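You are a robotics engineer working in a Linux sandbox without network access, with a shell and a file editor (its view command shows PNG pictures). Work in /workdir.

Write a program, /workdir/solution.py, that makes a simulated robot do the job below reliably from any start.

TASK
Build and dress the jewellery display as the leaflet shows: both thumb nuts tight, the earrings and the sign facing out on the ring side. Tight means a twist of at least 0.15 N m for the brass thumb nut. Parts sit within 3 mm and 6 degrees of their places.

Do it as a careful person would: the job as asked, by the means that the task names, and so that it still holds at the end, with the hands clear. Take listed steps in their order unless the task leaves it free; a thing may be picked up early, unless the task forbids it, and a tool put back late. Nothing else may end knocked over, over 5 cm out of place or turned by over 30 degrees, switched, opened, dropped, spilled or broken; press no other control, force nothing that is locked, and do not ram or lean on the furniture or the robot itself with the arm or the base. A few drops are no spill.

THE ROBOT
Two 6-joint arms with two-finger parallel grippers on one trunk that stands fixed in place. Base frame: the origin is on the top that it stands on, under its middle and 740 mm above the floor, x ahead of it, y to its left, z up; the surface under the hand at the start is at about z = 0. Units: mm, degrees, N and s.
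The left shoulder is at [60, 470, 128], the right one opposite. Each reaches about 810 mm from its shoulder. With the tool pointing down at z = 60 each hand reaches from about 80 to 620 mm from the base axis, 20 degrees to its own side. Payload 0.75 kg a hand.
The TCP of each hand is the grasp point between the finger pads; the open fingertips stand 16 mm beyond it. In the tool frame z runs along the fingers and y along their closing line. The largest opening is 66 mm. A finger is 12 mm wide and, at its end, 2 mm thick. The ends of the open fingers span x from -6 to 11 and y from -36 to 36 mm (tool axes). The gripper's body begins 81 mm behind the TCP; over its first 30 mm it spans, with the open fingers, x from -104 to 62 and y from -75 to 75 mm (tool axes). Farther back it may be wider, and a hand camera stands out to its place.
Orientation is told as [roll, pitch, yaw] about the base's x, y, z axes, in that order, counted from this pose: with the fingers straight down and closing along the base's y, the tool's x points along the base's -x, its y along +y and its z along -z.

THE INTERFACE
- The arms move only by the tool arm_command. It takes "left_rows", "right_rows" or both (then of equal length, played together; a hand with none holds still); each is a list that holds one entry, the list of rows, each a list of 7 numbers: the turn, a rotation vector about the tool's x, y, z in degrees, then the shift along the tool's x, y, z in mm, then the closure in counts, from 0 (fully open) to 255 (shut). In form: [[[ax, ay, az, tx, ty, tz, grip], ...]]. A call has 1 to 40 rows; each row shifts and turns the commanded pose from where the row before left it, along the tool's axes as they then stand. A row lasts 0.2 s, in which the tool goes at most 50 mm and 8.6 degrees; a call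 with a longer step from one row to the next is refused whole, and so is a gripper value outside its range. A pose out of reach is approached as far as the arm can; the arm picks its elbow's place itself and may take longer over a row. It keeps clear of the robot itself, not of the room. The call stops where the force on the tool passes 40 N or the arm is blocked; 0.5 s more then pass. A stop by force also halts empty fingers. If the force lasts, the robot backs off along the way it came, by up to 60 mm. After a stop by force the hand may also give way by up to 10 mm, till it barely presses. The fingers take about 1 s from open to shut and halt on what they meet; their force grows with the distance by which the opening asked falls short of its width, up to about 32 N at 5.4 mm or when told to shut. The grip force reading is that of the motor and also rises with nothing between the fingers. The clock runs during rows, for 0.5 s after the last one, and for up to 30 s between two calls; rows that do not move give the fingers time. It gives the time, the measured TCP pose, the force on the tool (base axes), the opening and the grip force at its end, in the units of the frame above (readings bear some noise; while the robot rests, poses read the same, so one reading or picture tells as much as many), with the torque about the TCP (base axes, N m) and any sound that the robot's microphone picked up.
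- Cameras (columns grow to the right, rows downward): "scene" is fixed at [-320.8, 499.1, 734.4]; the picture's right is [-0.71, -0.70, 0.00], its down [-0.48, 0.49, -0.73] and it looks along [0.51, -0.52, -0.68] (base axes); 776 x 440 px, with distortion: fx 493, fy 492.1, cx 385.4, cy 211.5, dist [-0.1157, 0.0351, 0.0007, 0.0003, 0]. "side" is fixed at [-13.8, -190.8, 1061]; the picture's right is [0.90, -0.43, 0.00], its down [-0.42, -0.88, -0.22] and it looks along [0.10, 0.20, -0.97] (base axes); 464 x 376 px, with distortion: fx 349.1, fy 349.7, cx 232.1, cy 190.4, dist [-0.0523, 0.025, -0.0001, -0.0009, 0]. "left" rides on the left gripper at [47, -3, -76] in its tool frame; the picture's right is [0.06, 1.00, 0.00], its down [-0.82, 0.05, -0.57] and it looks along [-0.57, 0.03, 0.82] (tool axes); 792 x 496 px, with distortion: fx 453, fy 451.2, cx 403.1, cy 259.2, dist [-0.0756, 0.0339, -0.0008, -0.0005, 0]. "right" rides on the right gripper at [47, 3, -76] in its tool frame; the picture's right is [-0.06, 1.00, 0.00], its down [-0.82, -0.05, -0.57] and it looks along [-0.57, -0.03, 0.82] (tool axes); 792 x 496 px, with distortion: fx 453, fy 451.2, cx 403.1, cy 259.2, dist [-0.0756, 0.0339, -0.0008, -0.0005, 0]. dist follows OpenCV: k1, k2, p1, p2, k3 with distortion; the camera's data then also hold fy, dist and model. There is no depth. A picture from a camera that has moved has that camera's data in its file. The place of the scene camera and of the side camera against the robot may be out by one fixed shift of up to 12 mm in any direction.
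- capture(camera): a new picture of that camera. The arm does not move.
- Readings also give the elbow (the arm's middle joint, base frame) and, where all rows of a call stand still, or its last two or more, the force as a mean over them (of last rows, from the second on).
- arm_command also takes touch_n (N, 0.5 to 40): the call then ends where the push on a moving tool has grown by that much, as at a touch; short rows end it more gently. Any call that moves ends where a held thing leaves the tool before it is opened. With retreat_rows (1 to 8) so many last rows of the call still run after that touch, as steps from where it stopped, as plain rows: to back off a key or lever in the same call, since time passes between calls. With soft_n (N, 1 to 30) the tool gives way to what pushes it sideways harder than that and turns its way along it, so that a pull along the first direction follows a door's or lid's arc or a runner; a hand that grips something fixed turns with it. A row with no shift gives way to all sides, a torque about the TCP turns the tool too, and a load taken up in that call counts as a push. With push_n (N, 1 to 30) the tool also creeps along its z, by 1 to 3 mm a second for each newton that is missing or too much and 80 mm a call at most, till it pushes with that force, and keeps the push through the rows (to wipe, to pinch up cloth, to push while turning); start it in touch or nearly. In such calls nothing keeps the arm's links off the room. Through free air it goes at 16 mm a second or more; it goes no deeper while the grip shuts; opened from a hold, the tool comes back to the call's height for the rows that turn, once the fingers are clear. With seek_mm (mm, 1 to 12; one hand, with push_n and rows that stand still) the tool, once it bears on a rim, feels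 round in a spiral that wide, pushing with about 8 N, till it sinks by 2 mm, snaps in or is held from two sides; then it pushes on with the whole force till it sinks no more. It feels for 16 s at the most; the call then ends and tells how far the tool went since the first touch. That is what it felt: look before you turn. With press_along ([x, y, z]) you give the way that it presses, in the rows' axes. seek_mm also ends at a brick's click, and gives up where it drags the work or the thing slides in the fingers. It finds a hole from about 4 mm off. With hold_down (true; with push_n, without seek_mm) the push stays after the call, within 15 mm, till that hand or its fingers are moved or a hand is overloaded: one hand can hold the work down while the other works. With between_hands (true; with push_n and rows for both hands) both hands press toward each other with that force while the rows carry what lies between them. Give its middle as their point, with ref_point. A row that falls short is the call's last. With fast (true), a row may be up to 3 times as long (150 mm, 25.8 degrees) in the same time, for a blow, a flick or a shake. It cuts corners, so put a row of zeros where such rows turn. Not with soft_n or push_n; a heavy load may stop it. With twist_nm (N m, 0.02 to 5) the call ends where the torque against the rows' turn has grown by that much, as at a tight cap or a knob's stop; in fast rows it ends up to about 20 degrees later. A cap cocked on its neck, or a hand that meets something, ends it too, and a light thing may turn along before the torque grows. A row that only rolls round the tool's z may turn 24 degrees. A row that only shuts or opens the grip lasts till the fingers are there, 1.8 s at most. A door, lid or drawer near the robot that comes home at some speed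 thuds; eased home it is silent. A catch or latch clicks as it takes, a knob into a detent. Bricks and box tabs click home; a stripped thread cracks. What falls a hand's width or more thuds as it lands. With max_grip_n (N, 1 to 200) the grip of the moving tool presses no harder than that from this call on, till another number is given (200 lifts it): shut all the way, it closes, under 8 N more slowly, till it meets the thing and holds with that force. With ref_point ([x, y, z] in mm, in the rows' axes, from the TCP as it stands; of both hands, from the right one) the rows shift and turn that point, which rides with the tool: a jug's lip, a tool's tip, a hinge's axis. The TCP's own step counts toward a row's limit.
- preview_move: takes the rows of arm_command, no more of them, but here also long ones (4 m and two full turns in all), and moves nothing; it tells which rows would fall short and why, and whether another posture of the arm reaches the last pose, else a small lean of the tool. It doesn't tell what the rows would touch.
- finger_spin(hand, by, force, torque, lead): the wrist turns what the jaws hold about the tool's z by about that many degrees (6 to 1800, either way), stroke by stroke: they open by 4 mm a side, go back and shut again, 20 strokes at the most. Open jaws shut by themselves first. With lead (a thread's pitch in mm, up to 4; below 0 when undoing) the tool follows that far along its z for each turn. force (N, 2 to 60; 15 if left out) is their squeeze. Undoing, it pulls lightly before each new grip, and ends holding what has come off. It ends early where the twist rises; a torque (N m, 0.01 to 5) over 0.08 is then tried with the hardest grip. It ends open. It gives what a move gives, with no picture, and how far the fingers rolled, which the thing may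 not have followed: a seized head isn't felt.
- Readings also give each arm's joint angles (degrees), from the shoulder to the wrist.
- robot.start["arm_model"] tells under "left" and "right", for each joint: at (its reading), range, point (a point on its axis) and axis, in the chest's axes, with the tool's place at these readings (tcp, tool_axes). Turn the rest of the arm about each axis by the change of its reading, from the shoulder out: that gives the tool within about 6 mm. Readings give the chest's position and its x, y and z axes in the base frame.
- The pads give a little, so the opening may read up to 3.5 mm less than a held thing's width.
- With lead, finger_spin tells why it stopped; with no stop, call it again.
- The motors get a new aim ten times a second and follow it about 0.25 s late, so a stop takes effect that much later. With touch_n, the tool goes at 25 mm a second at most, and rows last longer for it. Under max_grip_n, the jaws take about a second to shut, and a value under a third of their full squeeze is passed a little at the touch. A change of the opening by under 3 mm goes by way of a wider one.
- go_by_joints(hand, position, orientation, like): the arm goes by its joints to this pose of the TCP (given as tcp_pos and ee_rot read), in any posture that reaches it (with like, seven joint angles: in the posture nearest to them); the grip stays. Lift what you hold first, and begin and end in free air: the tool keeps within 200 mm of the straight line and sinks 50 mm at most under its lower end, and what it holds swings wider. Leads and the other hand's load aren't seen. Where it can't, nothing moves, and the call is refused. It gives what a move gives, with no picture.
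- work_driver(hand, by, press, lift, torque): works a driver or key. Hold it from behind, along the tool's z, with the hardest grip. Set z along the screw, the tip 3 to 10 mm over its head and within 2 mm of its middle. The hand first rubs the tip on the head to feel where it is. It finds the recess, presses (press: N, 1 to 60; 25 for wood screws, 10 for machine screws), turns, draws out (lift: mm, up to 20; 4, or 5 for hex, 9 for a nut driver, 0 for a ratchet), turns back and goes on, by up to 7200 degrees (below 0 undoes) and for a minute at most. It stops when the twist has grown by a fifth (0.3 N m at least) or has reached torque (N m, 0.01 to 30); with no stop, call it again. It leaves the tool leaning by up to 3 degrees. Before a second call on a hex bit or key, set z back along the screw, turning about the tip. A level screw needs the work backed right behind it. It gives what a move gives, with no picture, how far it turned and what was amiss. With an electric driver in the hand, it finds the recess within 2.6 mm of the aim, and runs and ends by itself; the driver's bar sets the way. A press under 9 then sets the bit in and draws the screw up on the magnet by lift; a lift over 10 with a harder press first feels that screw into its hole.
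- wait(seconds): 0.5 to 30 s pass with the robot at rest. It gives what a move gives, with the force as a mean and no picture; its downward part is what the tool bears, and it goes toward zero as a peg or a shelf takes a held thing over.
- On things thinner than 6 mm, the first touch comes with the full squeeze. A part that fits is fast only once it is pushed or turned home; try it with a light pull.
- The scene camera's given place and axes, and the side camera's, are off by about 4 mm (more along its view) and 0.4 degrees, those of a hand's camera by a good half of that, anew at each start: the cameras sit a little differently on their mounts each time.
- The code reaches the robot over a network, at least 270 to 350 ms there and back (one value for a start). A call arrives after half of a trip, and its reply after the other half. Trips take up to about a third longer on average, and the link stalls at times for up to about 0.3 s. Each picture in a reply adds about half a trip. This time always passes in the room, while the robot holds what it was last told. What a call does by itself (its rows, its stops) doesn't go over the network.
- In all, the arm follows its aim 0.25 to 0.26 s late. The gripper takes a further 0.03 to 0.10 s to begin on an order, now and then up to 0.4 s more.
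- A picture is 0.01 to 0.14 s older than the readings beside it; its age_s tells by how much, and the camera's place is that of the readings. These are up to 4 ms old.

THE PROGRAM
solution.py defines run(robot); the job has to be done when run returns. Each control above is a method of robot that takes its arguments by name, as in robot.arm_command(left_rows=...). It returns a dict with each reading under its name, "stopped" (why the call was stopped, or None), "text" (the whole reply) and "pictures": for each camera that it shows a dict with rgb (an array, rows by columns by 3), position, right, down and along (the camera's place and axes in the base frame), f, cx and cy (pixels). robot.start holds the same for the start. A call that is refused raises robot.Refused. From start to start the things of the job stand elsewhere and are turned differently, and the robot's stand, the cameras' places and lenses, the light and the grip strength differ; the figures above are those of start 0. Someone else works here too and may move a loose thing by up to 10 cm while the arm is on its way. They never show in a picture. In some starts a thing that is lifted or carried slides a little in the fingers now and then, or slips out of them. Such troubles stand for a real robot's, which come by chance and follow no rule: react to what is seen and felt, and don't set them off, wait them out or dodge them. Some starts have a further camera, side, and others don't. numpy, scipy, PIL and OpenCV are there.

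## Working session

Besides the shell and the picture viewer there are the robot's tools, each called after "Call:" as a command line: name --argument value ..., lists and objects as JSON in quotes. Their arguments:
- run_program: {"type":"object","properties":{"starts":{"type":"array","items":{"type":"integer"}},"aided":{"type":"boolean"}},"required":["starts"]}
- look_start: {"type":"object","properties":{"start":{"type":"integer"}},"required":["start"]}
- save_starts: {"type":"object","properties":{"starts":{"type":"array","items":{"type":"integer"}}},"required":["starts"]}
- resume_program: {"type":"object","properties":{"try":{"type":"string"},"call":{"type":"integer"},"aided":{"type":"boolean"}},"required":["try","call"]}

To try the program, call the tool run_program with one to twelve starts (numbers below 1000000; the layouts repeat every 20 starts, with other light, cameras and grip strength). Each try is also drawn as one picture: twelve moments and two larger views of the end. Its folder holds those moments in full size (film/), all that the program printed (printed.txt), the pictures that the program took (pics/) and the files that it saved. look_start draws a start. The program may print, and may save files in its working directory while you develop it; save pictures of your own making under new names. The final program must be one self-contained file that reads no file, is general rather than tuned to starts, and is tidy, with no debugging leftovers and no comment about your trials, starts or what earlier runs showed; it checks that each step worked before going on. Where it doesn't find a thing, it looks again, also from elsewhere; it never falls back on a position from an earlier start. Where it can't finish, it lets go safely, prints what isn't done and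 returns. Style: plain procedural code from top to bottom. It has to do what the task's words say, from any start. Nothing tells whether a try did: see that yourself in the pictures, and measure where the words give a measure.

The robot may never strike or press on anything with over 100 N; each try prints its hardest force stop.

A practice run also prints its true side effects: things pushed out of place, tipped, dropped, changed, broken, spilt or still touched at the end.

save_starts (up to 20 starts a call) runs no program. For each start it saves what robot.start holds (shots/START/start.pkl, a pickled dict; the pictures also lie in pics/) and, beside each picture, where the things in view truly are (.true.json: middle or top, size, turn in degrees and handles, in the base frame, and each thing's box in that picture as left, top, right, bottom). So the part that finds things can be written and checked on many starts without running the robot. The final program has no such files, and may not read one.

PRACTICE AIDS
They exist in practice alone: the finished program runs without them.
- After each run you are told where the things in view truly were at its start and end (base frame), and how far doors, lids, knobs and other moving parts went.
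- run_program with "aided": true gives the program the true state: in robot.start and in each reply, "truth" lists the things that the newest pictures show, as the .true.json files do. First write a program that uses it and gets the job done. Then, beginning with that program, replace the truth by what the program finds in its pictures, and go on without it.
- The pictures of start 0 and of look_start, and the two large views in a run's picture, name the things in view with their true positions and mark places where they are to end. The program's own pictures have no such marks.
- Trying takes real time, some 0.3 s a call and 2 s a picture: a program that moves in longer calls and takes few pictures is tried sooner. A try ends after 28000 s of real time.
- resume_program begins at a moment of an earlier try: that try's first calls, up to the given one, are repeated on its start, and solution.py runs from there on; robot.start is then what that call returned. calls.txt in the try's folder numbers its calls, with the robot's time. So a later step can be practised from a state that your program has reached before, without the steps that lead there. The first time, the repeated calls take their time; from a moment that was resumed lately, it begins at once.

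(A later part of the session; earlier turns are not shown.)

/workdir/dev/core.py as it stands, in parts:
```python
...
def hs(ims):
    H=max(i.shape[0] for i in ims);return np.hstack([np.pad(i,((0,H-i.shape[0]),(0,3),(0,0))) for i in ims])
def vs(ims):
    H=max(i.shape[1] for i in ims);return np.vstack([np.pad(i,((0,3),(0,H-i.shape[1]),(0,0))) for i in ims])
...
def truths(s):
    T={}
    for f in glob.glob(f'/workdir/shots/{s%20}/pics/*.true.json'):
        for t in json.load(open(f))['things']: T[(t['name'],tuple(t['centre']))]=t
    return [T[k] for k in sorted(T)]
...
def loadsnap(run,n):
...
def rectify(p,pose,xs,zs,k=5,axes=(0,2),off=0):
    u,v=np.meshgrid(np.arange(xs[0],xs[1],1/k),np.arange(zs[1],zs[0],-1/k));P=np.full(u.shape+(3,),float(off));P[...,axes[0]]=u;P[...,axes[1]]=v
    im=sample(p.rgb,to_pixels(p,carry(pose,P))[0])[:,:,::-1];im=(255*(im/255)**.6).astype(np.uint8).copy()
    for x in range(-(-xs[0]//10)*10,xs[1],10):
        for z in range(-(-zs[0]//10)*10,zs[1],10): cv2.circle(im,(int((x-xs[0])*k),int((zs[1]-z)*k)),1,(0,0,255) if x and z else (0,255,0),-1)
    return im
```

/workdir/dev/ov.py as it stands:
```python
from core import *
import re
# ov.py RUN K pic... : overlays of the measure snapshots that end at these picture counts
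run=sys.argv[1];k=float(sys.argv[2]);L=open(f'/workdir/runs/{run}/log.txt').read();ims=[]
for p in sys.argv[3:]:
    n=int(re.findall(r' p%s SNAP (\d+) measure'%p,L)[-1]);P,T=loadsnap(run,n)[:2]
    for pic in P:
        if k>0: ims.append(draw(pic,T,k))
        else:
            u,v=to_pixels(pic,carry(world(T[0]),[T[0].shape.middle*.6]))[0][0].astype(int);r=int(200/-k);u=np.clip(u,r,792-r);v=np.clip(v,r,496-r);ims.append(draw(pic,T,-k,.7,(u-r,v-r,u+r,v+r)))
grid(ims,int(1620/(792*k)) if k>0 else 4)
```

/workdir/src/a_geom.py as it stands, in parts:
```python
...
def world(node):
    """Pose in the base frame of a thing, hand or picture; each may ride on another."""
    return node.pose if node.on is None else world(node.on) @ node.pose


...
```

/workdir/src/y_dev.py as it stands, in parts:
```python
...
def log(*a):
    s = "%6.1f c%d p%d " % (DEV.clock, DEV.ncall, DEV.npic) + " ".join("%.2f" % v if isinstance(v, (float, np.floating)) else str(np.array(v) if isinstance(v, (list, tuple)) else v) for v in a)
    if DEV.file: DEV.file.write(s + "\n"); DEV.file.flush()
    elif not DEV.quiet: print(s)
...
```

```bash
cd /workdir; dev/lg 017_start4 | grep -v -E 'credit|MOVED' | head -75 | cut -c1-170
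```

```text
169 c71 p33 SNAP 1 found
169 c71 p33 survey 17 [805 19]
272 c107 p50 SNAP 2 found
272 c107 p50 PLAN cone 5 left 7.99 8.38 6.00 
288 c110 p51 measure [.05 .06 -.41] | cone .82/1.00
291 c111 p51 settle 1.46 [-.07 .17 .02 -.14 .06 -.33] [.05 -.12 -.01 .1 -.04 .23]
293 c113 p52 measure [-.02 -.01 .19] | cone .81/1.00
293 c113 p52 at grip [.02 -.38 1.22 .22 -.14 -2.33]
295 c114 p52 gripped cone 5 14.40 33.10
298 c116 p52 lifted 14.40
303 c117 p52 watcher 80 135.32
313 c120 p54 measure [-.59 .03 -.26] [.71 -.14 .04] | cone .53/.66 base .96/.10 | cone .77/.70 base .97/.23
313 c120 p54 in hand [-.2 -.49 -2.08 -.06 .04 .04] miss 3.46
317 c121 p54 settle .75 [-. .21 -.52 -.06 .4 -.1] [. -.15 .36 .04 -.28 .07]
319 c122 p54 settle .66 [.09 -.07 .1 -.21 -.27 .15] [-.03 -.12 .33 .11 -.19 .02]
322 c123 p54 settle .46 [-.06 -.13 .16 .06 -.09 -.08] [-.02 -.09 .29 .1 -.16 .04]
322 c125 p56 measure [-.8 .11 -.43] [.58 -.49 -.47] | cone .41/.68 base .95/.09 | cone .76/.67 base .95/.22
322 c125 p56 in hand [.09 -.53 -2.7 -.05 -.35 .05] miss 1.05
325 c126 p56 settle .76 [-.02 .06 .02 .19 .11 -.14] [-. -.13 .27 -.04 -.24 .14]
328 c127 p56 settle .43 [-.06 -.23 .13 .04 -.19 -.25] [.02 -.05 .23 -.05 -.18 .23]
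328 c129 p58 measure [-.72 .14 -.22] [.59 -.4 -.25] | cone .41/.68 base .95/.09 | cone .78/.67 base .96/.23
328 c129 p58 in hand [.04 -.51 -2.59 -.06 -.29 .05] miss .31
331 c130 p58 entered [-.34 .33 5.54 -.02 .04 .15] [-2.7 4.3 2.9]
334 c132 p58 pressed [-.59 -.32 .64 -.13 .04 .08] [-.7 -.5 7.7]
335 c135 p60 measure [-.31 .25 -.08] [.66 -.1 .48] | cone .35/.40 base .95/.07 | cone .71/.38 base .95/.23
335 c135 p60 seen [-.39 -.04 .05 -.11 .18 .26] [-3.1 5. -.6]
342 c140 p62 measure [-.64 .15 .05] [.83 -.21 .16] | cone .82/.75 base .97/.18 | cone .87/.71 base .96/.24
342 c140 p62 placed cone 5 [.37 .06 .09 -.05 .04 .07]
342 c140 p62 TRUTH ring cone [-99. -34. 46.] 17.00 {'tilt': 0, 'foot_top_z': [19.0, 74.0]}
342 c140 p62 SNAP 10 installed
342 c140 p62 PLAN cone 4 right 8.14 8.58 6.00 
354 c143 p63 measure [.2 -.05 -2.09] | cone .85/1.00
357 c144 p63 settle 1.24 [.12 .14 -.27 .02 .19 -.07] [-.09 -.1 .19 -.01 -.13 .05]
359 c146 p64 measure [.05 -.01 -.66] | cone .87/1.00
359 c146 p64 at grip [-1.9 .55 1.48 .15 -.4 -.28]
362 c147 p64 settle .70 [-.01 -.2 .5 .12 -.62 -.14] [-.08 .04 -.16 -.09 .31 .15]
362 c148 p65 measure [.03 -.02 -.41] | cone .88/1.00
362 c148 p65 at grip [-.42 -.49 .76 -.23 .24 .2]
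364 c149 p65 gripped cone 4 14.10 32.80
367 c151 p65 lifted 14.10
370 c152 p65 watcher 80 190.07
376 c155 p67 measure [-1.2 -.38 -.29] [.83 .73 -.55] | cone .86/.72 base .97/.16 | cone .91/.72 base .95/.60
376 c155 p67 in hand [1.1 .18 -2.35 .14 -.21 -.03] miss 6.03
380 c156 p67 settle .97 [.04 -.29 .33 .15 -.33 -.21] [-.03 .2 -.23 -.11 .23 .15]
382 c157 p67 settle .92 [.18 .31 -.41 -.25 .28 .45] [-.09 .09 -.08 -.02 .13 -.01]
385 c158 p67 settle .52 [.07 -.09 .07 -.19 -.21 .32] [-.11 .11 -.1 .03 .18 -.09]
385 c160 p69 measure [-1.03 -.46 -.47] [.53 .66 -.84] | cone .78/.72 base .95/.12 | cone .90/.70 base .95/.58
385 c160 p69 in hand [.99 .16 -2.13 .11 -.11 -.01] miss .17
388 c161 p69 entered [-.1 -.12 5.4 -.06 -.23 -.45] [-1.2 -.5 5.9]
389 c162 p69 pressed [.1 .38 4.99 .43 .27 .03] [4.2 4.2 11.2]
391 c165 p71 measure [-.7 -.39 -.16] [.55 .67 -.28] | cone .79/.48 base .95/.09 | cone .85/.49 base .96/.58
391 c165 p71 seen [-.46 .43 4.8 .33 .65 -.12] [1.9 2.2 3.]
394 c168 p73 measure [-1.17 -.32 -.86] [.88 .74 -.63] | cone .87/.72 base .96/.11 | cone .88/.71 base .95/.59
394 c168 p73 in hand [1.01 .18 -2.21 .27 -.09 .04] miss 1.87
397 c169 p73 settle .12 [.03 .1 -.22 -.04 .21 -.21] [-.13 .04 .05 .06 .04 .06]
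397 c171 p75 measure [-1.07 -.27 -.36] [.81 .62 -.59] | cone .85/.72 base .96/.11 | cone .87/.72 base .95/.59
397 c171 p75 in hand [.95 .16 -2.1 .28 -.04 .01] miss .14
400 c172 p75 entered [.21 .9 5.12 .21 -.08 .3] [-2.2 -3.2 1.6]
402 c173 p75 pressed [.4 .77 4.82 .1 .12 .12] [3.9 3. 10.8]
404 c176 p77 measure [-.7 -.37 -.34] [.55 .65 -.3] | cone .80/.48 base .95/.09 | cone .86/.50 base .96/.59
404 c176 p77 seen [-.37 .57 4.9 .33 .48 -.02] [-.2 -1.5 .8]
406 c179 p79 measure [-1. -.29 -.55] [.8 .67 -.47] | cone .85/.72 base .95/.10 | cone .88/.72 base .95/.59
406 c179 p79 in hand [.99 .17 -2.17 .2 -.07 .01] miss 2.29
410 c180 p79 settle 1.57 [.08 -.27 .43 .15 -.24 -.05] [-.18 .23 -.25 -.05 .2 .09]
412 c181 p79 settle .93 [-.08 .12 -.1 -.05 .15 .16] [-.15 .19 -.22 -.03 .15 .04]
415 c182 p79 settle .54 [-.07 -.04 -.13 .08 .04 -.14] [-.14 .2 -.18 -.05 .14 .07]
415 c184 p81 measure [-.91 -.38 -.45] [.67 .69 -.47] | cone .80/.71 base .95/.12 | cone .90/.73 base .95/.59
415 c184 p81 in hand [.99 .16 -2.21 .19 -.12 .03] miss .47
418 c185 p81 entered [.12 .89 5.55 .26 -.05 -.06] [-3.2 -4.9 2.4]
419 c186 p81 pressed [.2 .71 5.34 .16 -.05 -.05] [3. 1.4 9.6]
421 c189 p83 measure [-.51 -.31 -.07] [.39 .53 -.23] | cone .77/.49 base .95/.09 | cone .86/.52 base .95/.60
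421 c189 p83 seen [-.47 .62 5.11 .29 .21 -.17] [-.6 -1.2 1.5]
424 c192 p85 measure [-1.09 -.42 -.51] [.7 .72 -.64] | cone .84/.71 base .96/.10 | cone .86/.74 base .95/.61
424 c192 p85 in hand [1.07 .19 -2.39 .13 -.24 .03] miss 2.86
427 c193 p85 settle .28 [.06 -.01 -.06 -.09 .02 .25] [-.18 .21 -.14 .01 .13 -.1]
```

```bash
cd /workdir; dev/lg 017_start4 | grep -E 'PLAN|pressed|seen|TROUBLE|placed|TRUTH' | cut -c1-130 | sed -n 5,140p
```

```text
342 c140 p62 TRUTH ring cone [-99. -34. 46.] 17.00 {'tilt': 0, 'foot_top_z': [19.0, 74.0]}
342 c140 p62 PLAN cone 4 right 8.14 8.58 6.00 
389 c162 p69 pressed [.1 .38 4.99 .43 .27 .03] [4.2 4.2 11.2]
391 c165 p71 seen [-.46 .43 4.8 .33 .65 -.12] [1.9 2.2 3.]
402 c173 p75 pressed [.4 .77 4.82 .1 .12 .12] [3.9 3. 10.8]
404 c176 p77 seen [-.37 .57 4.9 .33 .48 -.02] [-.2 -1.5 .8]
419 c186 p81 pressed [.2 .71 5.34 .16 -.05 -.05] [3. 1.4 9.6]
421 c189 p83 seen [-.47 .62 5.11 .29 .21 -.17] [-.6 -1.2 1.5]
432 c197 p87 pressed [.32 .6 5.46 .11 -.03 -.14] [5. 3.8 11.]
433 c200 p89 seen [-.3 .54 4.94 .35 .19 -.25] [-.1 -.3 1.4]
444 c208 p93 pressed [.1 .11 5.25 -.05 .17 .02] [2.7 2.2 11.]
446 c211 p95 seen [-.17 -.1 4.85 .08 .41 -.11] [-1.2 -.9 -.2]
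449 c212 p95 TROUBLE the cone doesn't go into its place
480 c224 p99 pressed [-.76 1.49 -.96 .22 .17 -.04] [.2 -1.9 6.7]
481 c227 p101 seen [-.1 .3 -.96 -.06 .21 -.12] [-2.3 -8.5 .8]
489 c232 p103 placed cone 4 [150.76 -6.25 .13 -.01 .01 2.38]
489 c232 p103 TRUTH ring cone [-100. -34. 46.] 17.00 {'tilt': 0, 'foot_top_z': [19.0, 74.0]}
587 c272 p121 PLAN cone 4 right 8.15 8.58 6.00 
640 c293 p127 pressed [.72 .37 4.6 .33 -.24 -.23] [4.7 5.6 9.6]
641 c296 p129 seen [.02 .38 4.7 .38 .06 -.35] [-.9 -2.9 -.4]
655 c305 p133 pressed [.55 1.16 5.47 .42 .04 -.06] [4.7 3.8 11.1]
656 c308 p135 seen [-.28 1.23 5.32 .56 .27 -.08] [. -.6 .1]
672 c318 p139 pressed [.15 .05 5.32 .34 .09 .1] [4.1 4.6 10.1]
673 c321 p141 seen [-.5 .25 5.1 .47 .32 .01] [.6 1.1 .8]
689 c331 p145 pressed [1.31 .66 4.42 .52 .05 -.03] [3.6 3. 8.4]
690 c334 p147 seen [.77 .03 4.42 .5 .25 -.13] [-1.1 -2.5 -.6]
701 c342 p151 pressed [1.16 .44 4.78 .43 .08 .03] [-1.3 -3.6 7.5]
703 c345 p153 seen [-.02 .52 4.48 .58 .28 .05] [6.4 8. 4.2]
706 c346 p153 TROUBLE the cone doesn't go into its place
737 c358 p157 pressed [-1.06 2.17 -.64 .47 .13 -.25] [.6 1.4 7.1]
738 c361 p159 seen [-.9 2.02 -.88 .36 .16 -.25] [-.1 -3.2 2.2]
745 c366 p161 placed cone 4 [150.02 -2.64 .17 -.01 -. 2.5]
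745 c366 p161 TRUTH ring cone [-100. -34. 46.] 17.00 {'tilt': 0, 'foot_top_z': [19.0, 74.0]}
842 c406 p179 PLAN cone 4 right 8.15 8.59 6.00 
894 c429 p185 pressed [.59 -.03 .15 .54 -.37 -.24] [1.7 2.7 10.8]
896 c432 p187 seen [-.17 -.01 -.03 .38 .08 -.35] [2.6 1.9 2.2]
903 c437 p189 placed cone 4 [-.63 -.15 .12 .08 .24 .42]
903 c437 p189 TRUTH ring cone [-100. -34. 46.] 17.00 {'tilt': 0, 'foot_top_z': [19.0, 74.0]}
903 c437 p189 TRUTH ring cone [-46. -34. 46.] 96.00 {'tilt': 0, 'foot_top_z': [19.0, 74.0]}
903 c437 p189 PLAN cone 6 left 10.25 10.52 18.00 
952 c459 p196 pressed [2.07 .43 6.7 .01 -.56 .07] [6.1 -11. 6.4]
954 c462 p198 seen [2.8 .51 9.22 .05 -2.87 .01] [-3.5 6.2 .]
964 c470 p202 pressed [1.39 -.09 6.29 -.03 -.43 -.06] [6. -11.7 5.7]
966 c473 p204 seen [1.64 .08 5.64 .15 1.39 -.1] [-8.2 10.5 -2.]
982 c483 p208 pressed [.7 -.7 5.68 .1 -.13 .07] [-4.4 4.8 5.5]
983 c486 p210 seen [1.09 -.24 4.39 -.12 -.7 -.17] [1.1 -2.2 .9]
1005 c500 p216 pressed [1.61 -.25 6. .11 -.49 -.11] [6.4 -10.1 7.4]
1006 c503 p218 seen [1.4 -.25 7.59 .17 1.43 -.24] [-8.6 14.1 -2.]
1017 c511 p222 pressed [.98 1.15 6.25 .14 -.66 -.22] [-9.2 16.1 1.]
1019 c514 p224 seen [.24 .82 6.16 -.02 1.42 -.37] [-6.7 10.3 -3.8]
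1022 c515 p224 TROUBLE the cone doesn't go into its place
1047 c526 p228 pressed [1.48 -1.37 -.26 -.39 -.22 -.24] [8.2 -9.9 4.2]
1048 c529 p230 seen [1.4 -.14 1.46 .01 -.21 -.07] [-5.8 7.9 -.7]
1055 c534 p232 placed cone 6 [491.92 61.8 .42 -.01 -.04 .97]
1055 c534 p232 TRUTH ring cone [-100. -34. 46.] 17.00 {'tilt': 0, 'foot_top_z': [19.0, 74.0]}
1055 c534 p232 TRUTH ring cone [-46. -34. 46.] 96.00 {'tilt': 0, 'foot_top_z': [19.0, 74.0]}
1138 c571 p249 PLAN cone 6 left 10.18 10.51 18.00 
1201 c600 p257 pressed [1. .91 5.98 .12 -.46 -.19] [4.4 -5.7 7.4]
1202 c603 p259 seen [1. .18 6.14 -.03 .93 -.24] [-6.5 11. -2.2]
1221 c614 p263 pressed [1.01 .35 5.98 .19 -.34 -.16] [.5 -1.1 2.6]
1222 c617 p265 seen [1.98 .32 5.89 .2 .69 -.2] [5.9 -10.4 3.4]
1240 c628 p269 pressed [.97 .11 6.2 .02 -.29 -.] [.5 -.7 6.1]
1242 c631 p271 seen [1.13 -.2 5.45 -.08 -.75 -.23] [-6.3 9.9 -1.4]
1262 c643 p275 pressed [.19 .15 .8 .03 -.25 .08] [3.4 -4.5 5.8]
1263 c646 p277 seen [.96 .23 -.12 .1 -1.13 -.14] [3.3 -5.4 -.1]
1269 c651 p279 placed cone 6 [.06 .03 -.14 .02 .47 .4]
1269 c651 p279 TRUTH ring cone [10. -34. 46.] -117.00 {'tilt': 0, 'foot_top_z': [19.0, 74.0]}
1269 c651 p279 TRUTH ring cone [-100. -34. 46.] 17.00 {'tilt': 0, 'foot_top_z': [19.0, 74.0]}
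1269 c651 p279 TRUTH ring cone [-46. -34. 46.] 96.00 {'tilt': 0, 'foot_top_z': [19.0, 74.0]}
1269 c651 p279 PLAN jade 9 left 8.67 8.50 .00 
1314 c671 p285 pressed [-1.36 -.44 .03 -.13 .2 -.01] [3.9 -6.4 9.9]
1316 c674 p287 seen [-1.19 -.34 .06 -.3 -1.26 .] [-2.3 3.8 -.2]
1322 c679 p289 placed jade 9 [.7 .01 -.36 -.15 .69 -.01]
1322 c679 p289 TRUTH jade ring [-99. -34. 36.] -104.00 {'tilt': 0, 'foot_top_z': [31.0, 40.0]}
1322 c679 p289 PLAN amber 10 left 9.34 9.61 6.00 
1376 c703 p296 pressed [-.46 .3 .13 -.1 .47 .02] [3. -4.5 7.4]
1377 c706 p298 seen [-.08 .86 .17 .01 .49 -.05] [1.7 -2.7 .5]
1383 c711 p300 placed amber 10 [-.29 -.98 .34 -.54 . .07]
1383 c711 p300 TRUTH amber ring [-46. -35. 36.] -102.00 {'tilt': 0, 'foot_top_z': [31.0, 40.0]}
1383 c711 p300 PLAN amethyst 11 left 11.40 11.19 18.00 
1447 c745 p313 pressed [-.03 .88 1. -.07 .24 .24] [5.3 -7.6 7.7]
1448 c748 p315 seen [.78 .71 -.04 -.28 .56 .15] [4.2 -6.1 .]
1454 c753 p317 placed amethyst 11 [-1.36 -.64 -.17 .03 .03 -.05]
1454 c753 p317 TRUTH amethyst ring [9. -35. 36.] -21.00 {'tilt': 0, 'foot_top_z': [31.0, 40.0]}
1454 c753 p317 PLAN sign right 8.71 7.92 .00 
1512 c779 p324 pressed [1.27 -.35 .19 .71 -.23 -.1] [-3.3 -3.4 7.9]
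1513 c782 p326 seen [.78 .43 .26 1.63 -.04 -.05] [7.8 6.7 3.3]
1520 c787 p328 placed sign [.63 -.01 -1.48 -.05 .11 -.19]
1520 c787 p328 TRUTH small sign [82. -34. 39.] .00 {'tilt': 0, 'foot_top_z': [16.0, 62.0]}
1520 c787 p328 PLAN post 3 left 8.51 8.78 12.00 
1575 c813 p337 pressed [-.38 -.32 13.97 .19 .12 -.02] [2.4 -2.7 7.5]
1576 c816 p339 seen [-.77 -.27 14.95 -.32 .38 -.49] [-4.1 5.7 -1.7]
1587 c824 p343 pressed [-1.35 -.43 14.13 -.21 .09 -.21] [.8 -1.2 3.1]
1588 c827 p345 seen [-.6 -.69 14.3 -.46 .21 -.45] [-2.1 3. -2.5]
1602 c836 p349 pressed [-.62 -.53 -.25 .08 -.01 -.19] [-.9 .2 3.9]
1603 c839 p351 seen [.03 -.3 .27 .01 .12 -.23] [-.4 1.6 -1.8]
1610 c844 p353 placed post 3 [-.91 -.36 -.11 -.08 .1 .11]
1610 c844 p353 TRUTH square post [-112.39 35.97 70.] -91.00 {'tilt': 0, 'foot_top_z': [10.0, 129.0]}
1610 c844 p353 PLAN post 2 right 7.96 8.24 .00 
1663 c868 p360 pressed [.22 -1.18 15.34 .68 .08 -.1] [3.4 2.2 13.2]
1664 c871 p362 seen [1.13 -2.64 15.57 -.37 -.85 -.32] [10.3 6.1 2.6]
1682 c882 p366 pressed [-.96 -.91 14.48 .84 .18 -.07] [.8 . 8.1]
1684 c885 p368 seen [.61 -.34 13.54 1.06 -.27 -.41] [4.2 .8 -1.3]
1700 c895 p372 pressed [.09 -1.66 15.23 .57 -.04 -.07] [2.9 2.5 12.]
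1701 c898 p374 seen [.33 -.63 14.19 .94 -.29 -.51] [11.6 7.8 1.6]
1714 c907 p378 pressed [.52 .2 -.1 1. -.06 -.28] [3. 2.1 9.8]
1716 c910 p380 seen [.31 .01 .1 1.34 -.31 -.07] [8.6 5.8 2.8]
1723 c915 p382 placed post 2 [.8 -.03 -.48 -.12 -.24 .25]
1723 c915 p382 TRUTH square post [-112.39 35.97 70.] -91.00 {'tilt': 0, 'foot_top_z': [10.0, 129.0]}
1723 c915 p382 TRUTH square post [112.63 35.04 70.] -90.00 {'tilt': 0, 'foot_top_z': [10.0, 129.0]}
1723 c915 p382 PLAN shelf 1 right 8.56 8.96 6.00 
1873 c983 p395 pressed [-6.14 -3.19 22.85 1.43 .71 -.1] [8.4 8.4 11.6]
1875 c986 p397 seen [-8.58 -4. 23.39 2.21 .01 -.16] [-2.3 -3.9 1.3]
1891 c996 p401 pressed [-5.8 -2.72 22.72 1.15 .43 .06] [8. 7.9 12.5]
1893 c999 p403 seen [-7.41 -3.26 23. 1.79 -.17 -.17] [1.6 -.4 4.1]
1939 c1023 p409 pressed [-5.61 -3.09 23.14 1.27 .68 -.17] [8.5 9.4 10.4]
1941 c1026 p411 seen [-7.37 -3.93 22.92 1.89 -.22 -.42] [-4.7 -7. -.3]
1992 c1052 p417 pressed [-6.92 -2.62 22.8 1.62 .87 -.24] [7.7 7.7 10.8]
1993 c1055 p419 seen [-9.29 -3.5 23.24 2.12 -.03 -.51] [-.5 -3.5 4.5]
2122 c1116 p429 pressed [-9.97 -4.57 23.2 1.28 .42 .32] [8.3 9. 7.4]
2124 c1119 p431 seen [-15.09 -5.86 23.53 1.78 -.1 .13] [-10.3 -12.4 -3.6]
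2127 c1120 p431 TROUBLE the shelf doesn't go into its place
2189 c1147 p437 pressed [5.11 1.34 -1.48 -.38 .33 -.35] [2.2 5.6 7.2]
2191 c1150 p439 seen [8.76 1.08 -1.18 -.62 -.12 -.51] [-2.3 -10.9 3.4]
2197 c1155 p441 placed shelf 1 [222.28 -88.89 .75 .02 .02 89.43]
2283 c1192 p458 PLAN shelf 1 right 8.61 8.99 6.00 
2365 c1227 p465 pressed [-4.41 -1.1 23.13 .98 .44 -.28] [9.4 10.3 9.5]
2367 c1230 p467 seen [-8.18 -3.49 23.93 1.33 -.08 -.39] [-11.1 -12.8 -5.]
2390 c1243 p471 pressed [-5.93 .69 14.93 2.01 1.16 -.29] [6.3 5.9 13.5]
2391 c1246 p473 seen [-6.29 .68 15.94 2.44 3.99 -.69] [-11.1 -13.8 -4.1]
2435 c1270 p481 pressed [-6.59 -2.71 -7.39 .43 -.31 -.02] [13.5 15.3 4.1]
2436 c1273 p483 seen [-12.93 -4.05 -5.94 .88 16.87 -.13] [-11.9 -14.1 -4.8]
2443 c1278 p485 placed shelf 1 [-1.47 .96 -20.14 -2.17 5.02 1.22]
2443 c1278 p485 TRUTH slotted shelf [-14.39 35.26 86.] .00 {'tilt': 24, 'foot_top_z': [26.0, 145.0]}
2443 c1278 p485 TROUBLE the shelf isn't where it was expected
2536 c1317 p503 PLAN shelf 1 right 8.65 8.65 12.00 
```

```bash
cd /workdir/dev; rm -f ../v/a.png; python ov.py 017_start4 -3 69 71 75 77
```

```text
(no output)
```

View /workdir/v/a.png

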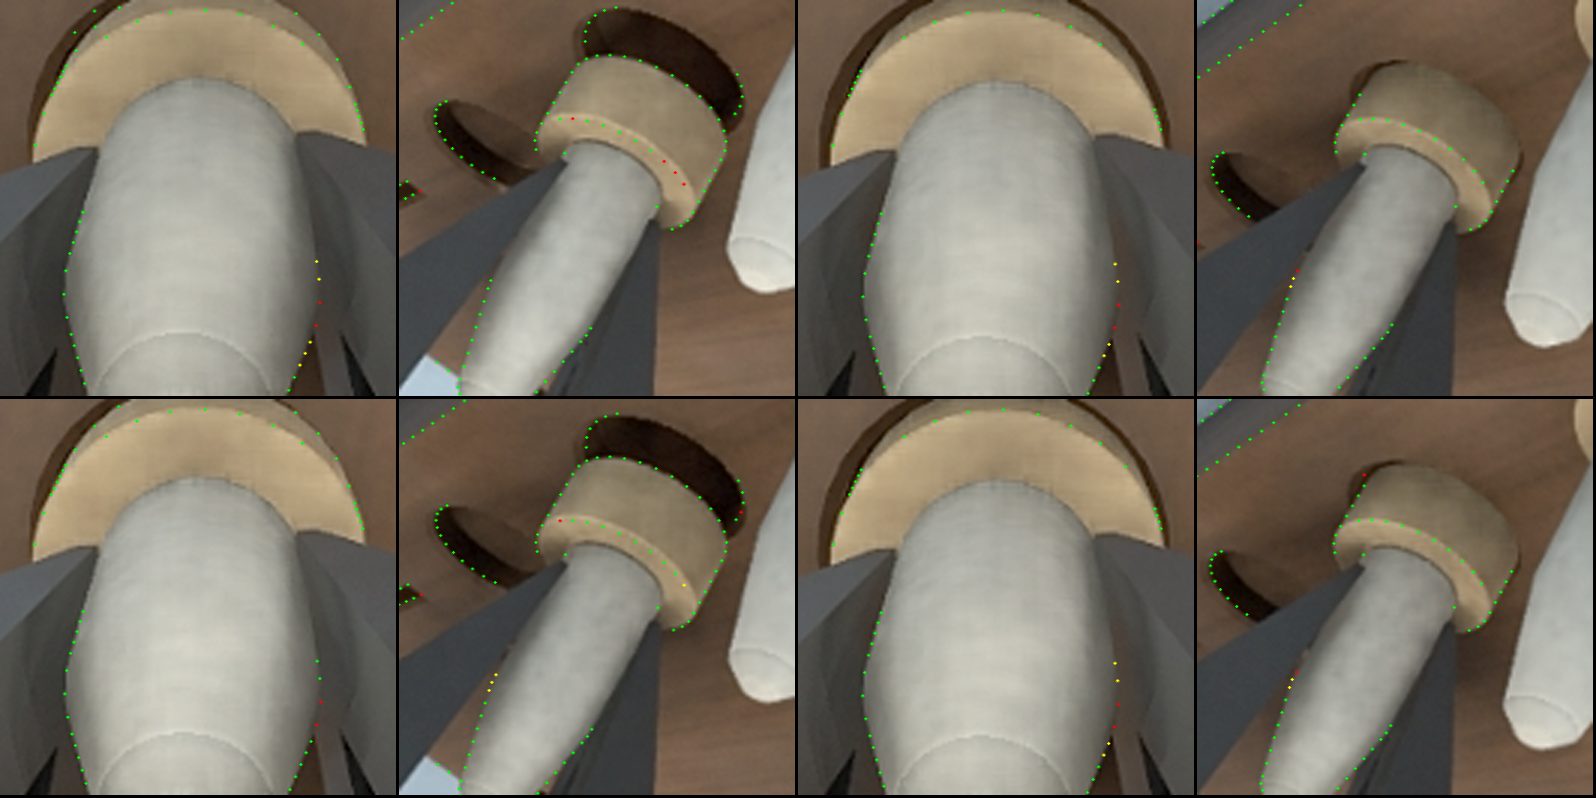

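```bash
cd /workdir; grep -l seek dev/*.py runs/*/solution.py; for s in 2 5 6 7 14; do echo == $s; dev/lg 017_start$s | grep -E 'PLAN|seen|TROUBLE' | awk '{ if ($4=="PLAN") printf "\n%s %s %s %s %s: ", $1,$2,$5,$6,$7; else if ($4=="seen") printf "(%s %s %s) ", $5,$6,$7; else printf "TROUBLE " }'; echo; done; cat dev/x5.py
```

```text
== 2

204 c76 cone 6 left: ([.21 -.43 .16) 
289 c108 cone 4 left: ([-1.6 .22 -.55) 
351 c140 cone 5 left: ([-.12 .42 .15) 
409 c171 jade 9 left: TROUBLE 
507 c212 jade 9 left: ([.48 1.29 .26) 
575 c244 amber 10 left: ([.01 1.39 .49) 
639 c276 amethyst 11 right: ([-.69 1.01 .26) 
698 c305 sign right 8.59: ([-.3 -.24 1.01) 
758 c335 post 2 left: ([-.59 .33 .79) 
820 c365 post 3 right: ([.45 -.35 .59) 
878 c394 shelf 1 right: ([.79 -.07 .18) 
948 c429 nut 8 left: ([-.08 -.15 -.04) 
1008 c459 nut 7 right: ([.83 .62 -.14) 
1465 c673 turquoise right 24.97: ([-3.66 -.05 10.13) ([-.01 .32 8.76) ([-3.13 -.75 9.95) ([-1.04 .35 8.61) ([-3.46 .22 9.01) TROUBLE ([-.26 -.14 -2.88) 
1743 c824 turquoise right 25.88: ([-4.18 .14 9.03) ([-.57 .86 9.02) ([-.49 -.2 8.19) ([-.57 1.09 8.61) ([-6.09 -1.1 7.74) TROUBLE ([-.79 -.77 8.43) ([-1.3 -1.27 8.54) ([-.83 -1.87 8.65) ([-8.07 -1.92 8.31) ([-1.3 -2.09 8.13) 
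== 5

184 c73 cone 6 left: ([-.5 .35 .3) 
269 c104 cone 5 left: ([-.36 .25 -.14) 
339 c138 cone 4 left: ([.68 .38 .93) 
408 c171 jade 9 left: ([-.85 .64 -.28) 
467 c201 amber 10 left: ([-.14 .18 .33) 
527 c233 amethyst 11 left: ([-1.01 1.38 -.19) 
606 c269 sign right 8.55: ([-.38 1.19 .3) 
662 c299 post 2 left: ([.41 .05 -.23) 
728 c333 post 3 right: ([.28 -.47 14.22) ([-.22 -.09 -.07) 
800 c375 shelf 1 left: ([3.14 3.47 .57) 
906 c431 nut 7 left: ([-.98 -1.18 -.34) 
964 c462 nut 8 right: ([-.4 -.05 -.14) 
1441 c692 turquoise right 12.19: TROUBLE 
1521 c732 turquoise right 12.23: ([-2.02 -.27 11.15) ([-. -.02 6.17) ([-1.13 .65 8.26) ([-2.84 .11 8.33) ([-3.83 .96 11.05) TROUBLE ([.31 -.18 -.74) 
1771 c867 turquoise right 12.23: ([-1.3 .63 6.96) ([-.93 .49 6.5) ([-.47 1.24 7.46) ([-.69 .3 7.68) ([-.4 .4 .55) 
1937 c964 carnelian right 9.81: ([-.25 .92 5.62) ([-1.48 -1.11 6.66) ([-3.09 -.04 6.) ([-5.06 .18 5.63) ([-.62 .14 5.) 
2086 c1055 lapis right 9.13: ([-2.2 .17 9.37) ([-.55 -.63 2.07) 
== 6

184 c71 cone 6 left: ([-.2 .37 -.12) 
267 c101 cone 4 left: ([-.08 .32 -.14) 
332 c134 cone 5 left: ([-.23 .33 -.12) 
394 c166 jade 9 left: ([-.63 -.51 .55) 
466 c201 amber 10 left: ([-.07 .98 .53) 
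531 c233 amethyst 11 left: ([-1.31 .79 .68) 
604 c267 sign right 8.57: ([.62 .4 .09) 
681 c305 post 3 left: ([.2 -.06 -.5) 
740 c335 post 2 right: ([.8 -.49 -.96) 
824 c378 shelf 1 left: ([1.68 .77 -.48) 
920 c427 nut 8 left: ([-.32 .38 -.28) 
982 c458 nut 7 right: ([.9 -.64 .31) 
== 7

174 c72 cone 5 left: ([.14 .09 .24) 
259 c101 cone 6 left: ([.08 .34 -.09) 
341 c141 cone 4 left: ([.8 .85 5.45) ([-.07 .34 .03) 
422 c186 jade 9 left: ([-.69 -.36 .1) 
487 c221 amber 10 left: ([.26 .67 -.15) 
560 c257 amethyst 11 left: ([.47 -.01 1.39) 
615 c285 sign right 8.58: ([-.44 .73 -.26) 
691 c323 nut 7 left: 
== 14

208 c80 cone 6 left: ([1.3 .01 -1.83) 
289 c110 cone 4 left: ([.07 .53 -.33) 
354 c142 cone 5 right: ([-.27 .35 .32) 
411 c170 jade 9 left: ([.69 -1.19 .27) 
478 c203 amber 10 left: ([.05 -1.38 .29) 
559 c237 amethyst 11 left: TROUBLE 
def run(robot):
    name = "left"
    def report(tag):
        r = DEV.reply
        T = [t for t in r["truth"] if "nut" in t["name"] and norm(np.array(t["centre"]) - r[name + "_tcp_pos"]) < 50]
        B = [t for t in r["truth"] if t["name"] in ("display base", "square post")]
        tq = np.array(r[name + "_wrist_torque"]) @ read_pose(name, r)[:3, 2]
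        log(tag, r[name + "_tcp_pos"], r[name + "_joint angles"][6], r[name + "_wrist_force"], "T %.3f" % tq, r[name + "_width"], r[name + "_gripper_force"],
            str([(t["centre"], t["yaw"], t["tilt"]) for t in T]), [t["yaw"] for t in B])
        return -tq
    def go(rows, **kw):
        return robot.arm_command(**{name + "_rows": [[[0, 0, a, 0, 0, 0, 255] for a in rows]]}, **kw)
    robot.capture(camera="scene")
    go([0], max_grip_n=200); report("shut")
    go([8] * 20 + [0] * 3); report("stroke")
    for k in range(3):
        go([0] * 8); report("still")
    go([8] * 8 + [0] * 3); report("stroke")
    for k in range(40):
        r = go([1.5, 1.5, 0, 0, 0])
        if report("step") > 0.62 or r["stopped"]: break
    for k in range(3):
        go([0] * 8); report("still")
```

```bash
cd /workdir; dev/lg 017_start5 'PLAN carnelian' | grep -v -E 'settle' | head -48 | cut -c1-210; cd dev; rm -f ../v/a.png
```

```text
1937 c964 p309 PLAN carnelian right 9.81 11.44 24.00 
1951 c967 p310 measure [-.49 .14 1.16] | carnelian .74/.67 rack .91/.71
1956 c970 p311 measure [.01 -.03 -.12] | carnelian .41/.71 rack .90/.44
1956 c970 p311 at grip [-.6 -.58 .92 .49 -.18 .11]
1958 c971 p311 gripped carnelian .30 32.60
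1961 c973 p311 lifted .30
1966 c974 p311 watcher 80 314.40
1972 c977 p313 measure [-.31 .52 .19] [.23 -.21 -.65] | carnelian .41/.67 base .90/.15 shelf .54/.22 post .00/.00 post .00/.00 | carnelian .72/.87 base .82/.47 shelf .71/.61 post .00/.00 post .76/.26
1972 c977 p313 in hand [.4 .4 -2.63 .2 -.17 -.07] miss 1.94
1993 c987 p315 measure [-.25 1.24 -1.41] [.67 -.75 -1.04] | carnelian .41/.65 base .88/.14 shelf .47/.20 post .00/.00 post .00/.00 | carnelian .73/.86 base .89/.48 shelf .82/.53 post .00/.00 post .78/.27
1993 c987 p315 in hand [-.24 .27 .23 .07 -.46 -.09] miss .94
1996 c988 p315 entered [-.73 1.5 8.42 -.16 .14 -.41] [-8.7 -11.8 .9]
1998 c989 p315 pressed [-.65 2.91 8.12 .23 .52 -.27] [8.3 8.9 8.4]
1999 c992 p317 measure [.57 1.18 -1.34] [-.11 -1.3 -.5] | carnelian .44/.47 base .89/.14 shelf .50/.19 post .00/.00 post .00/.00 | carnelian .72/.70 base .95/.48 shelf .90/.53 post .00/.00 post .75/.28
1999 c992 p317 seen [-.25 .92 5.62 -.71 1.97 -.34] [-12.8 -14.5 -4.5]
2003 c995 p319 measure [1.63 1.05 -1.54] [-.77 -.52 -.71] | carnelian .55/.47 base .89/.15 shelf .46/.21 post .00/.00 post .00/.00 | carnelian .71/.86 base .89/.48 shelf .83/.53 post .00/.00 post .76/.27
2003 c995 p319 in hand [-4.35 1.65 .6 .03 -.65 .06] miss 3.80
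2009 c999 p321 measure [-.01 1.08 -1.02] [.26 -.75 -.8] | carnelian .52/.44 base .71/.14 shelf .48/.20 post .00/.00 post .00/.00 | carnelian .67/.87 base .91/.48 shelf .84/.53 post .00/.00 post .77/.27
2009 c999 p321 in hand [-4.15 1.56 3.33 .37 -.23 .38] miss .77
2012 c1000 p321 entered [.33 .65 7.47 -.39 .49 -.14] [-11.2 -14.3 -2.8]
2014 c1001 p321 pressed [.59 2.57 7.01 .07 .48 -.34] [1.5 1.1 5.7]
2015 c1004 p323 measure [.25 1.27 -.83] [-.04 -1.31 -.58] | carnelian .30/.55 base .94/.14 shelf .51/.19 post .00/.00 post .00/.00 | carnelian .73/.71 base .95/.48 shelf .90/.53 post .00/.00 post .79/.27
2015 c1004 p323 seen [-1.48 -1.11 6.66 -.88 1.55 .11] [-1.7 -2. 4.]
2018 c1007 p325 measure [.1 1.08 -1.61] [.45 -.77 -.7] | carnelian .50/.45 base .92/.15 shelf .50/.20 post .00/.00 post .00/.00 | carnelian .71/.88 base .90/.48 shelf .84/.53 post .00/.00 post .74/.27
2018 c1007 p325 in hand [-4.11 1.4 5.38 .96 .66 .68] miss 2.79
2025 c1011 p327 measure [.16 1.07 -1.24] [.29 -.74 -.77] | carnelian .45/.54 base .93/.15 shelf .52/.20 post .00/.00 post .00/.00 | carnelian .70/.87 base .92/.48 shelf .85/.53 post .00/.00 post .75/.27
2025 c1011 p327 in hand [-2.91 .27 3.41 -.12 -.93 -.04] miss 1.07
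2038 c1018 p329 measure [-.58 1.1 -1.23] [.84 -.89 -.78] | carnelian .48/.48 base .93/.15 shelf .49/.20 post .00/.00 post .00/.00 | carnelian .70/.88 base .92/.48 shelf .85/.53 post .00/.00 post .79/.27
2038 c1018 p329 in hand [-3.28 1.7 4.99 -.36 -.58 .14] miss 2.20
2042 c1021 p331 measure [.49 1.07 -.95] [-. -.81 -.71] | carnelian .57/.45 base .80/.15 shelf .53/.21 post .00/.00 post .00/.00 | carnelian .70/.87 base .92/.48 shelf .85/.53 post .00/.00 post .75/.27
2042 c1021 p331 in hand [-5.33 1.66 4.06 -.21 -.54 .2] miss .50
2045 c1022 p331 entered [-1.41 .97 6.89 .02 .28 -.48] [6.8 7.6 8.4]
2049 c1024 p331 pressed [-1.49 1.83 6.57 .44 1.25 -.14] [.2 .1 9.1]
2050 c1027 p333 measure [1.13 1.2 -.74] [-.76 -.75 -.84] | carnelian .53/.40 base .81/.14 shelf .48/.20 post .00/.00 post .00/.00 | carnelian .78/.70 base .91/.48 shelf .85/.53 post .00/.00 post .72/.27
2050 c1027 p333 seen [-3.09 -.04 6. -1.04 2.94 .17] [-2.6 -2.9 .5]
2053 c1030 p335 measure [.57 1.09 -1.16] [-.16 -.72 -.81] | carnelian .47/.46 base .88/.15 shelf .53/.21 post .00/.00 post .00/.00 | carnelian .71/.88 base .92/.48 shelf .85/.53 post .00/.00 post .75/.27
2053 c1030 p335 in hand [-4.76 1.63 3.62 .01 -.98 .23] miss 1.94
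2057 c1033 p337 measure [.58 1.18 -.98] [-.21 -.78 -.85] | carnelian .53/.45 base .90/.15 shelf .50/.20 post .00/.00 post .00/.00 | carnelian .71/.87 base .92/.48 shelf .85/.53 post .00/.00 post .73/.27
2057 c1033 p337 in hand [-5.3 1.62 3.88 -.18 -.92 .08] miss .80
2060 c1034 p337 entered [-1.27 1.85 7.09 .2 .51 -.15] [6. 5.7 6.8]
2064 c1036 p337 pressed [-2.23 2.44 6.51 .61 1.59 -.21] [6.5 6. 13.3]
2065 c1039 p339 measure [.02 1.22 -.77] [.17 -.93 -.85] | carnelian .40/.38 base .89/.14 shelf .50/.20 post .00/.00 post .00/.00 | carnelian .74/.70 base .94/.48 shelf .88/.53 post .00/.00 post .77/.27
2065 c1039 p339 seen [-5.06 .18 5.63 -1.14 3.67 -.31] [7.9 9.6 7.3]
2069 c1042 p341 measure [.81 1.15 -1.06] [-.26 -.68 -.86] | carnelian .50/.43 base .89/.15 shelf .52/.22 post .00/.00 post .00/.00 | carnelian .67/.84 base .91/.48 shelf .85/.53 post .00/.00 post .82/.27
2069 c1042 p341 in hand [-4.78 1.48 2.6 .87 -.38 .5] miss 3.89
2072 c1045 p343 measure [.33 1.02 -1.03] [.01 -.65 -.79] | carnelian .48/.56 base .90/.15 shelf .56/.21 post .00/.00 post .00/.00 | carnelian .72/.87 base .91/.48 shelf .85/.53 post .00/.00 post .77/.27
2072 c1045 p343 in hand [-3.31 .3 2.97 -.08 -.79 -.08] miss .90
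2076 c1046 p343 entered [-.84 .44 8.54 .95 -.08 .13] [6.8 6.2 9.7]
```

```bash
cd /workdir/dev; python ov.py 017_start5 1 315 317 && echo ok
```

```text
ok
```

View /workdir/v/a.png

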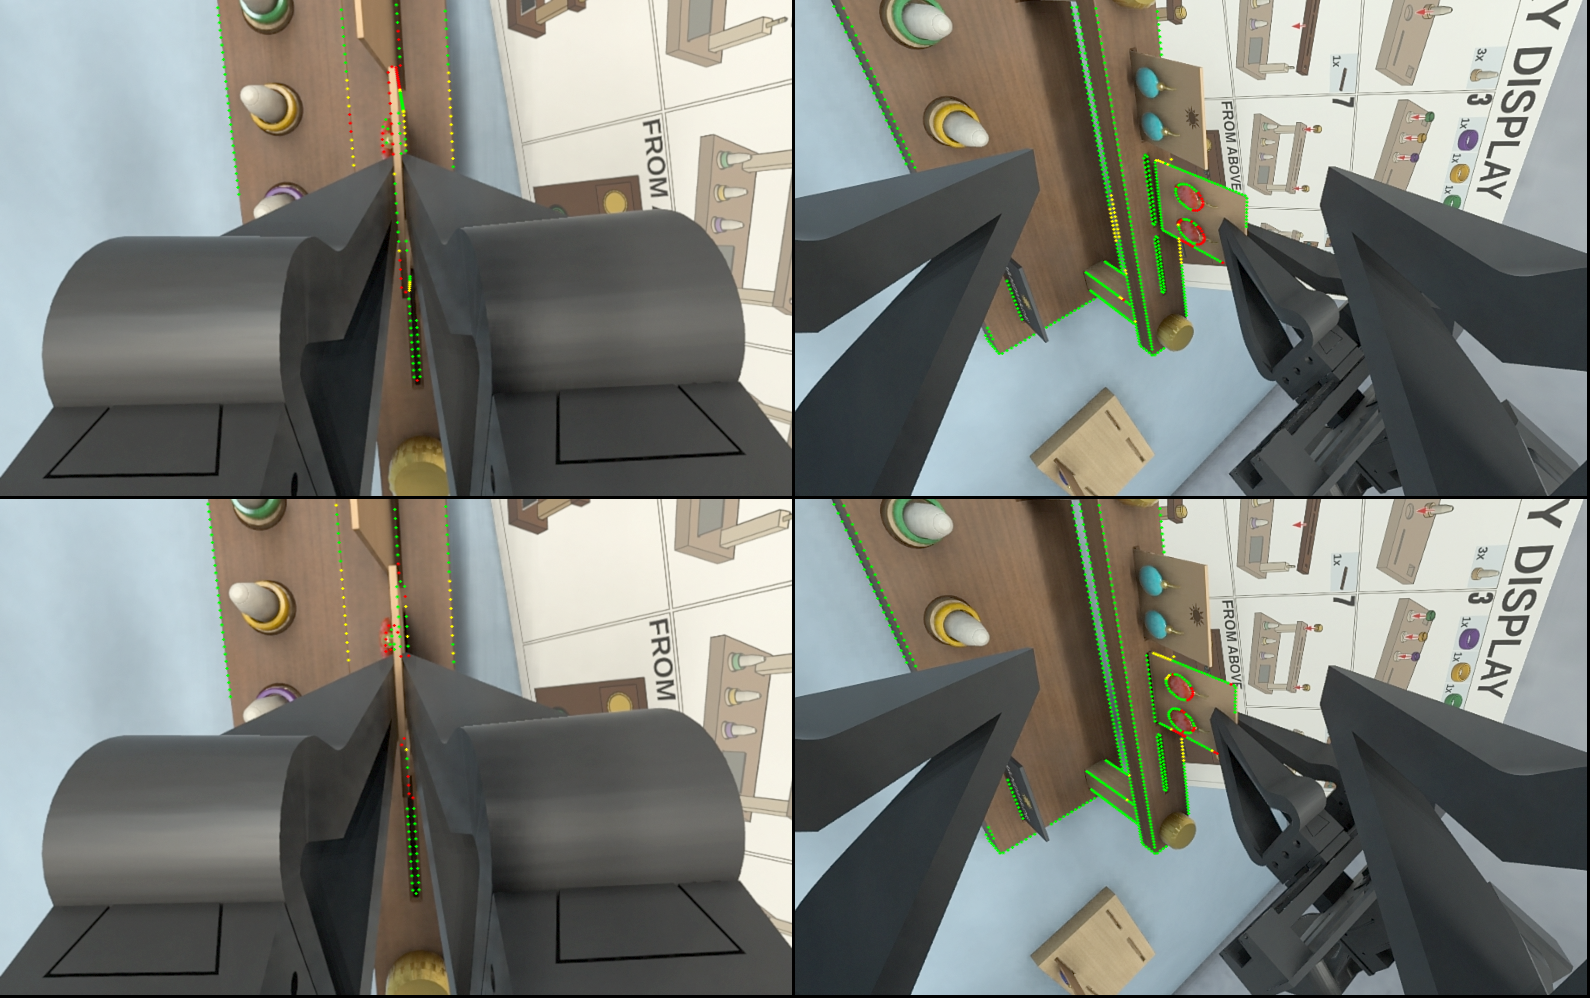

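```bash
cd /workdir/dev; rm -f ../v/a.png; cat > t11.py <<'E'
from core import *
import re
print([ (t['name'],t['size'],t.get('tilt')) for t in truths(5) if 'card' in t['name'] or 'sign' in t['name']])
ims=[]
for run,p in (('017_start5',313),('017_start5',315),('017_start5',321),('017_start5',353),('017_start5',283)):
    L=open(f'/workdir/runs/{run}/log.txt').read()
    f=re.findall(r' p%s SNAP (\d+) measure'%p,L) or re.findall(r' p%s SNAP (\d+) measure'%(p+1),L)
    P,T=loadsnap(run,int(f[-1]))[:2]
    ims.append(rectify(P[-1],world(T[0]),(-32,32),(-15,75),6,off=-.8))
sh=[t for t in T if t.kind=='shelf'][0]
cv2.imwrite('../v/a.png',vs([hs(ims[:1]+ims[2:])]+[rectify(p,world(sh),(-95,95),(-20,20),8,(0,1),16) for p in P]))
E
python t11.py
```

```text
[('carnelian earring card', [46.0, 6.0, 66.0], 6), ('lapis earring card', [46.0, 6.0, 66.0], 6), ('small sign', [70.0, 3.0, 46.0], 0), ('turquoise earring card', [46.0, 6.0, 66.0], 6)]
```

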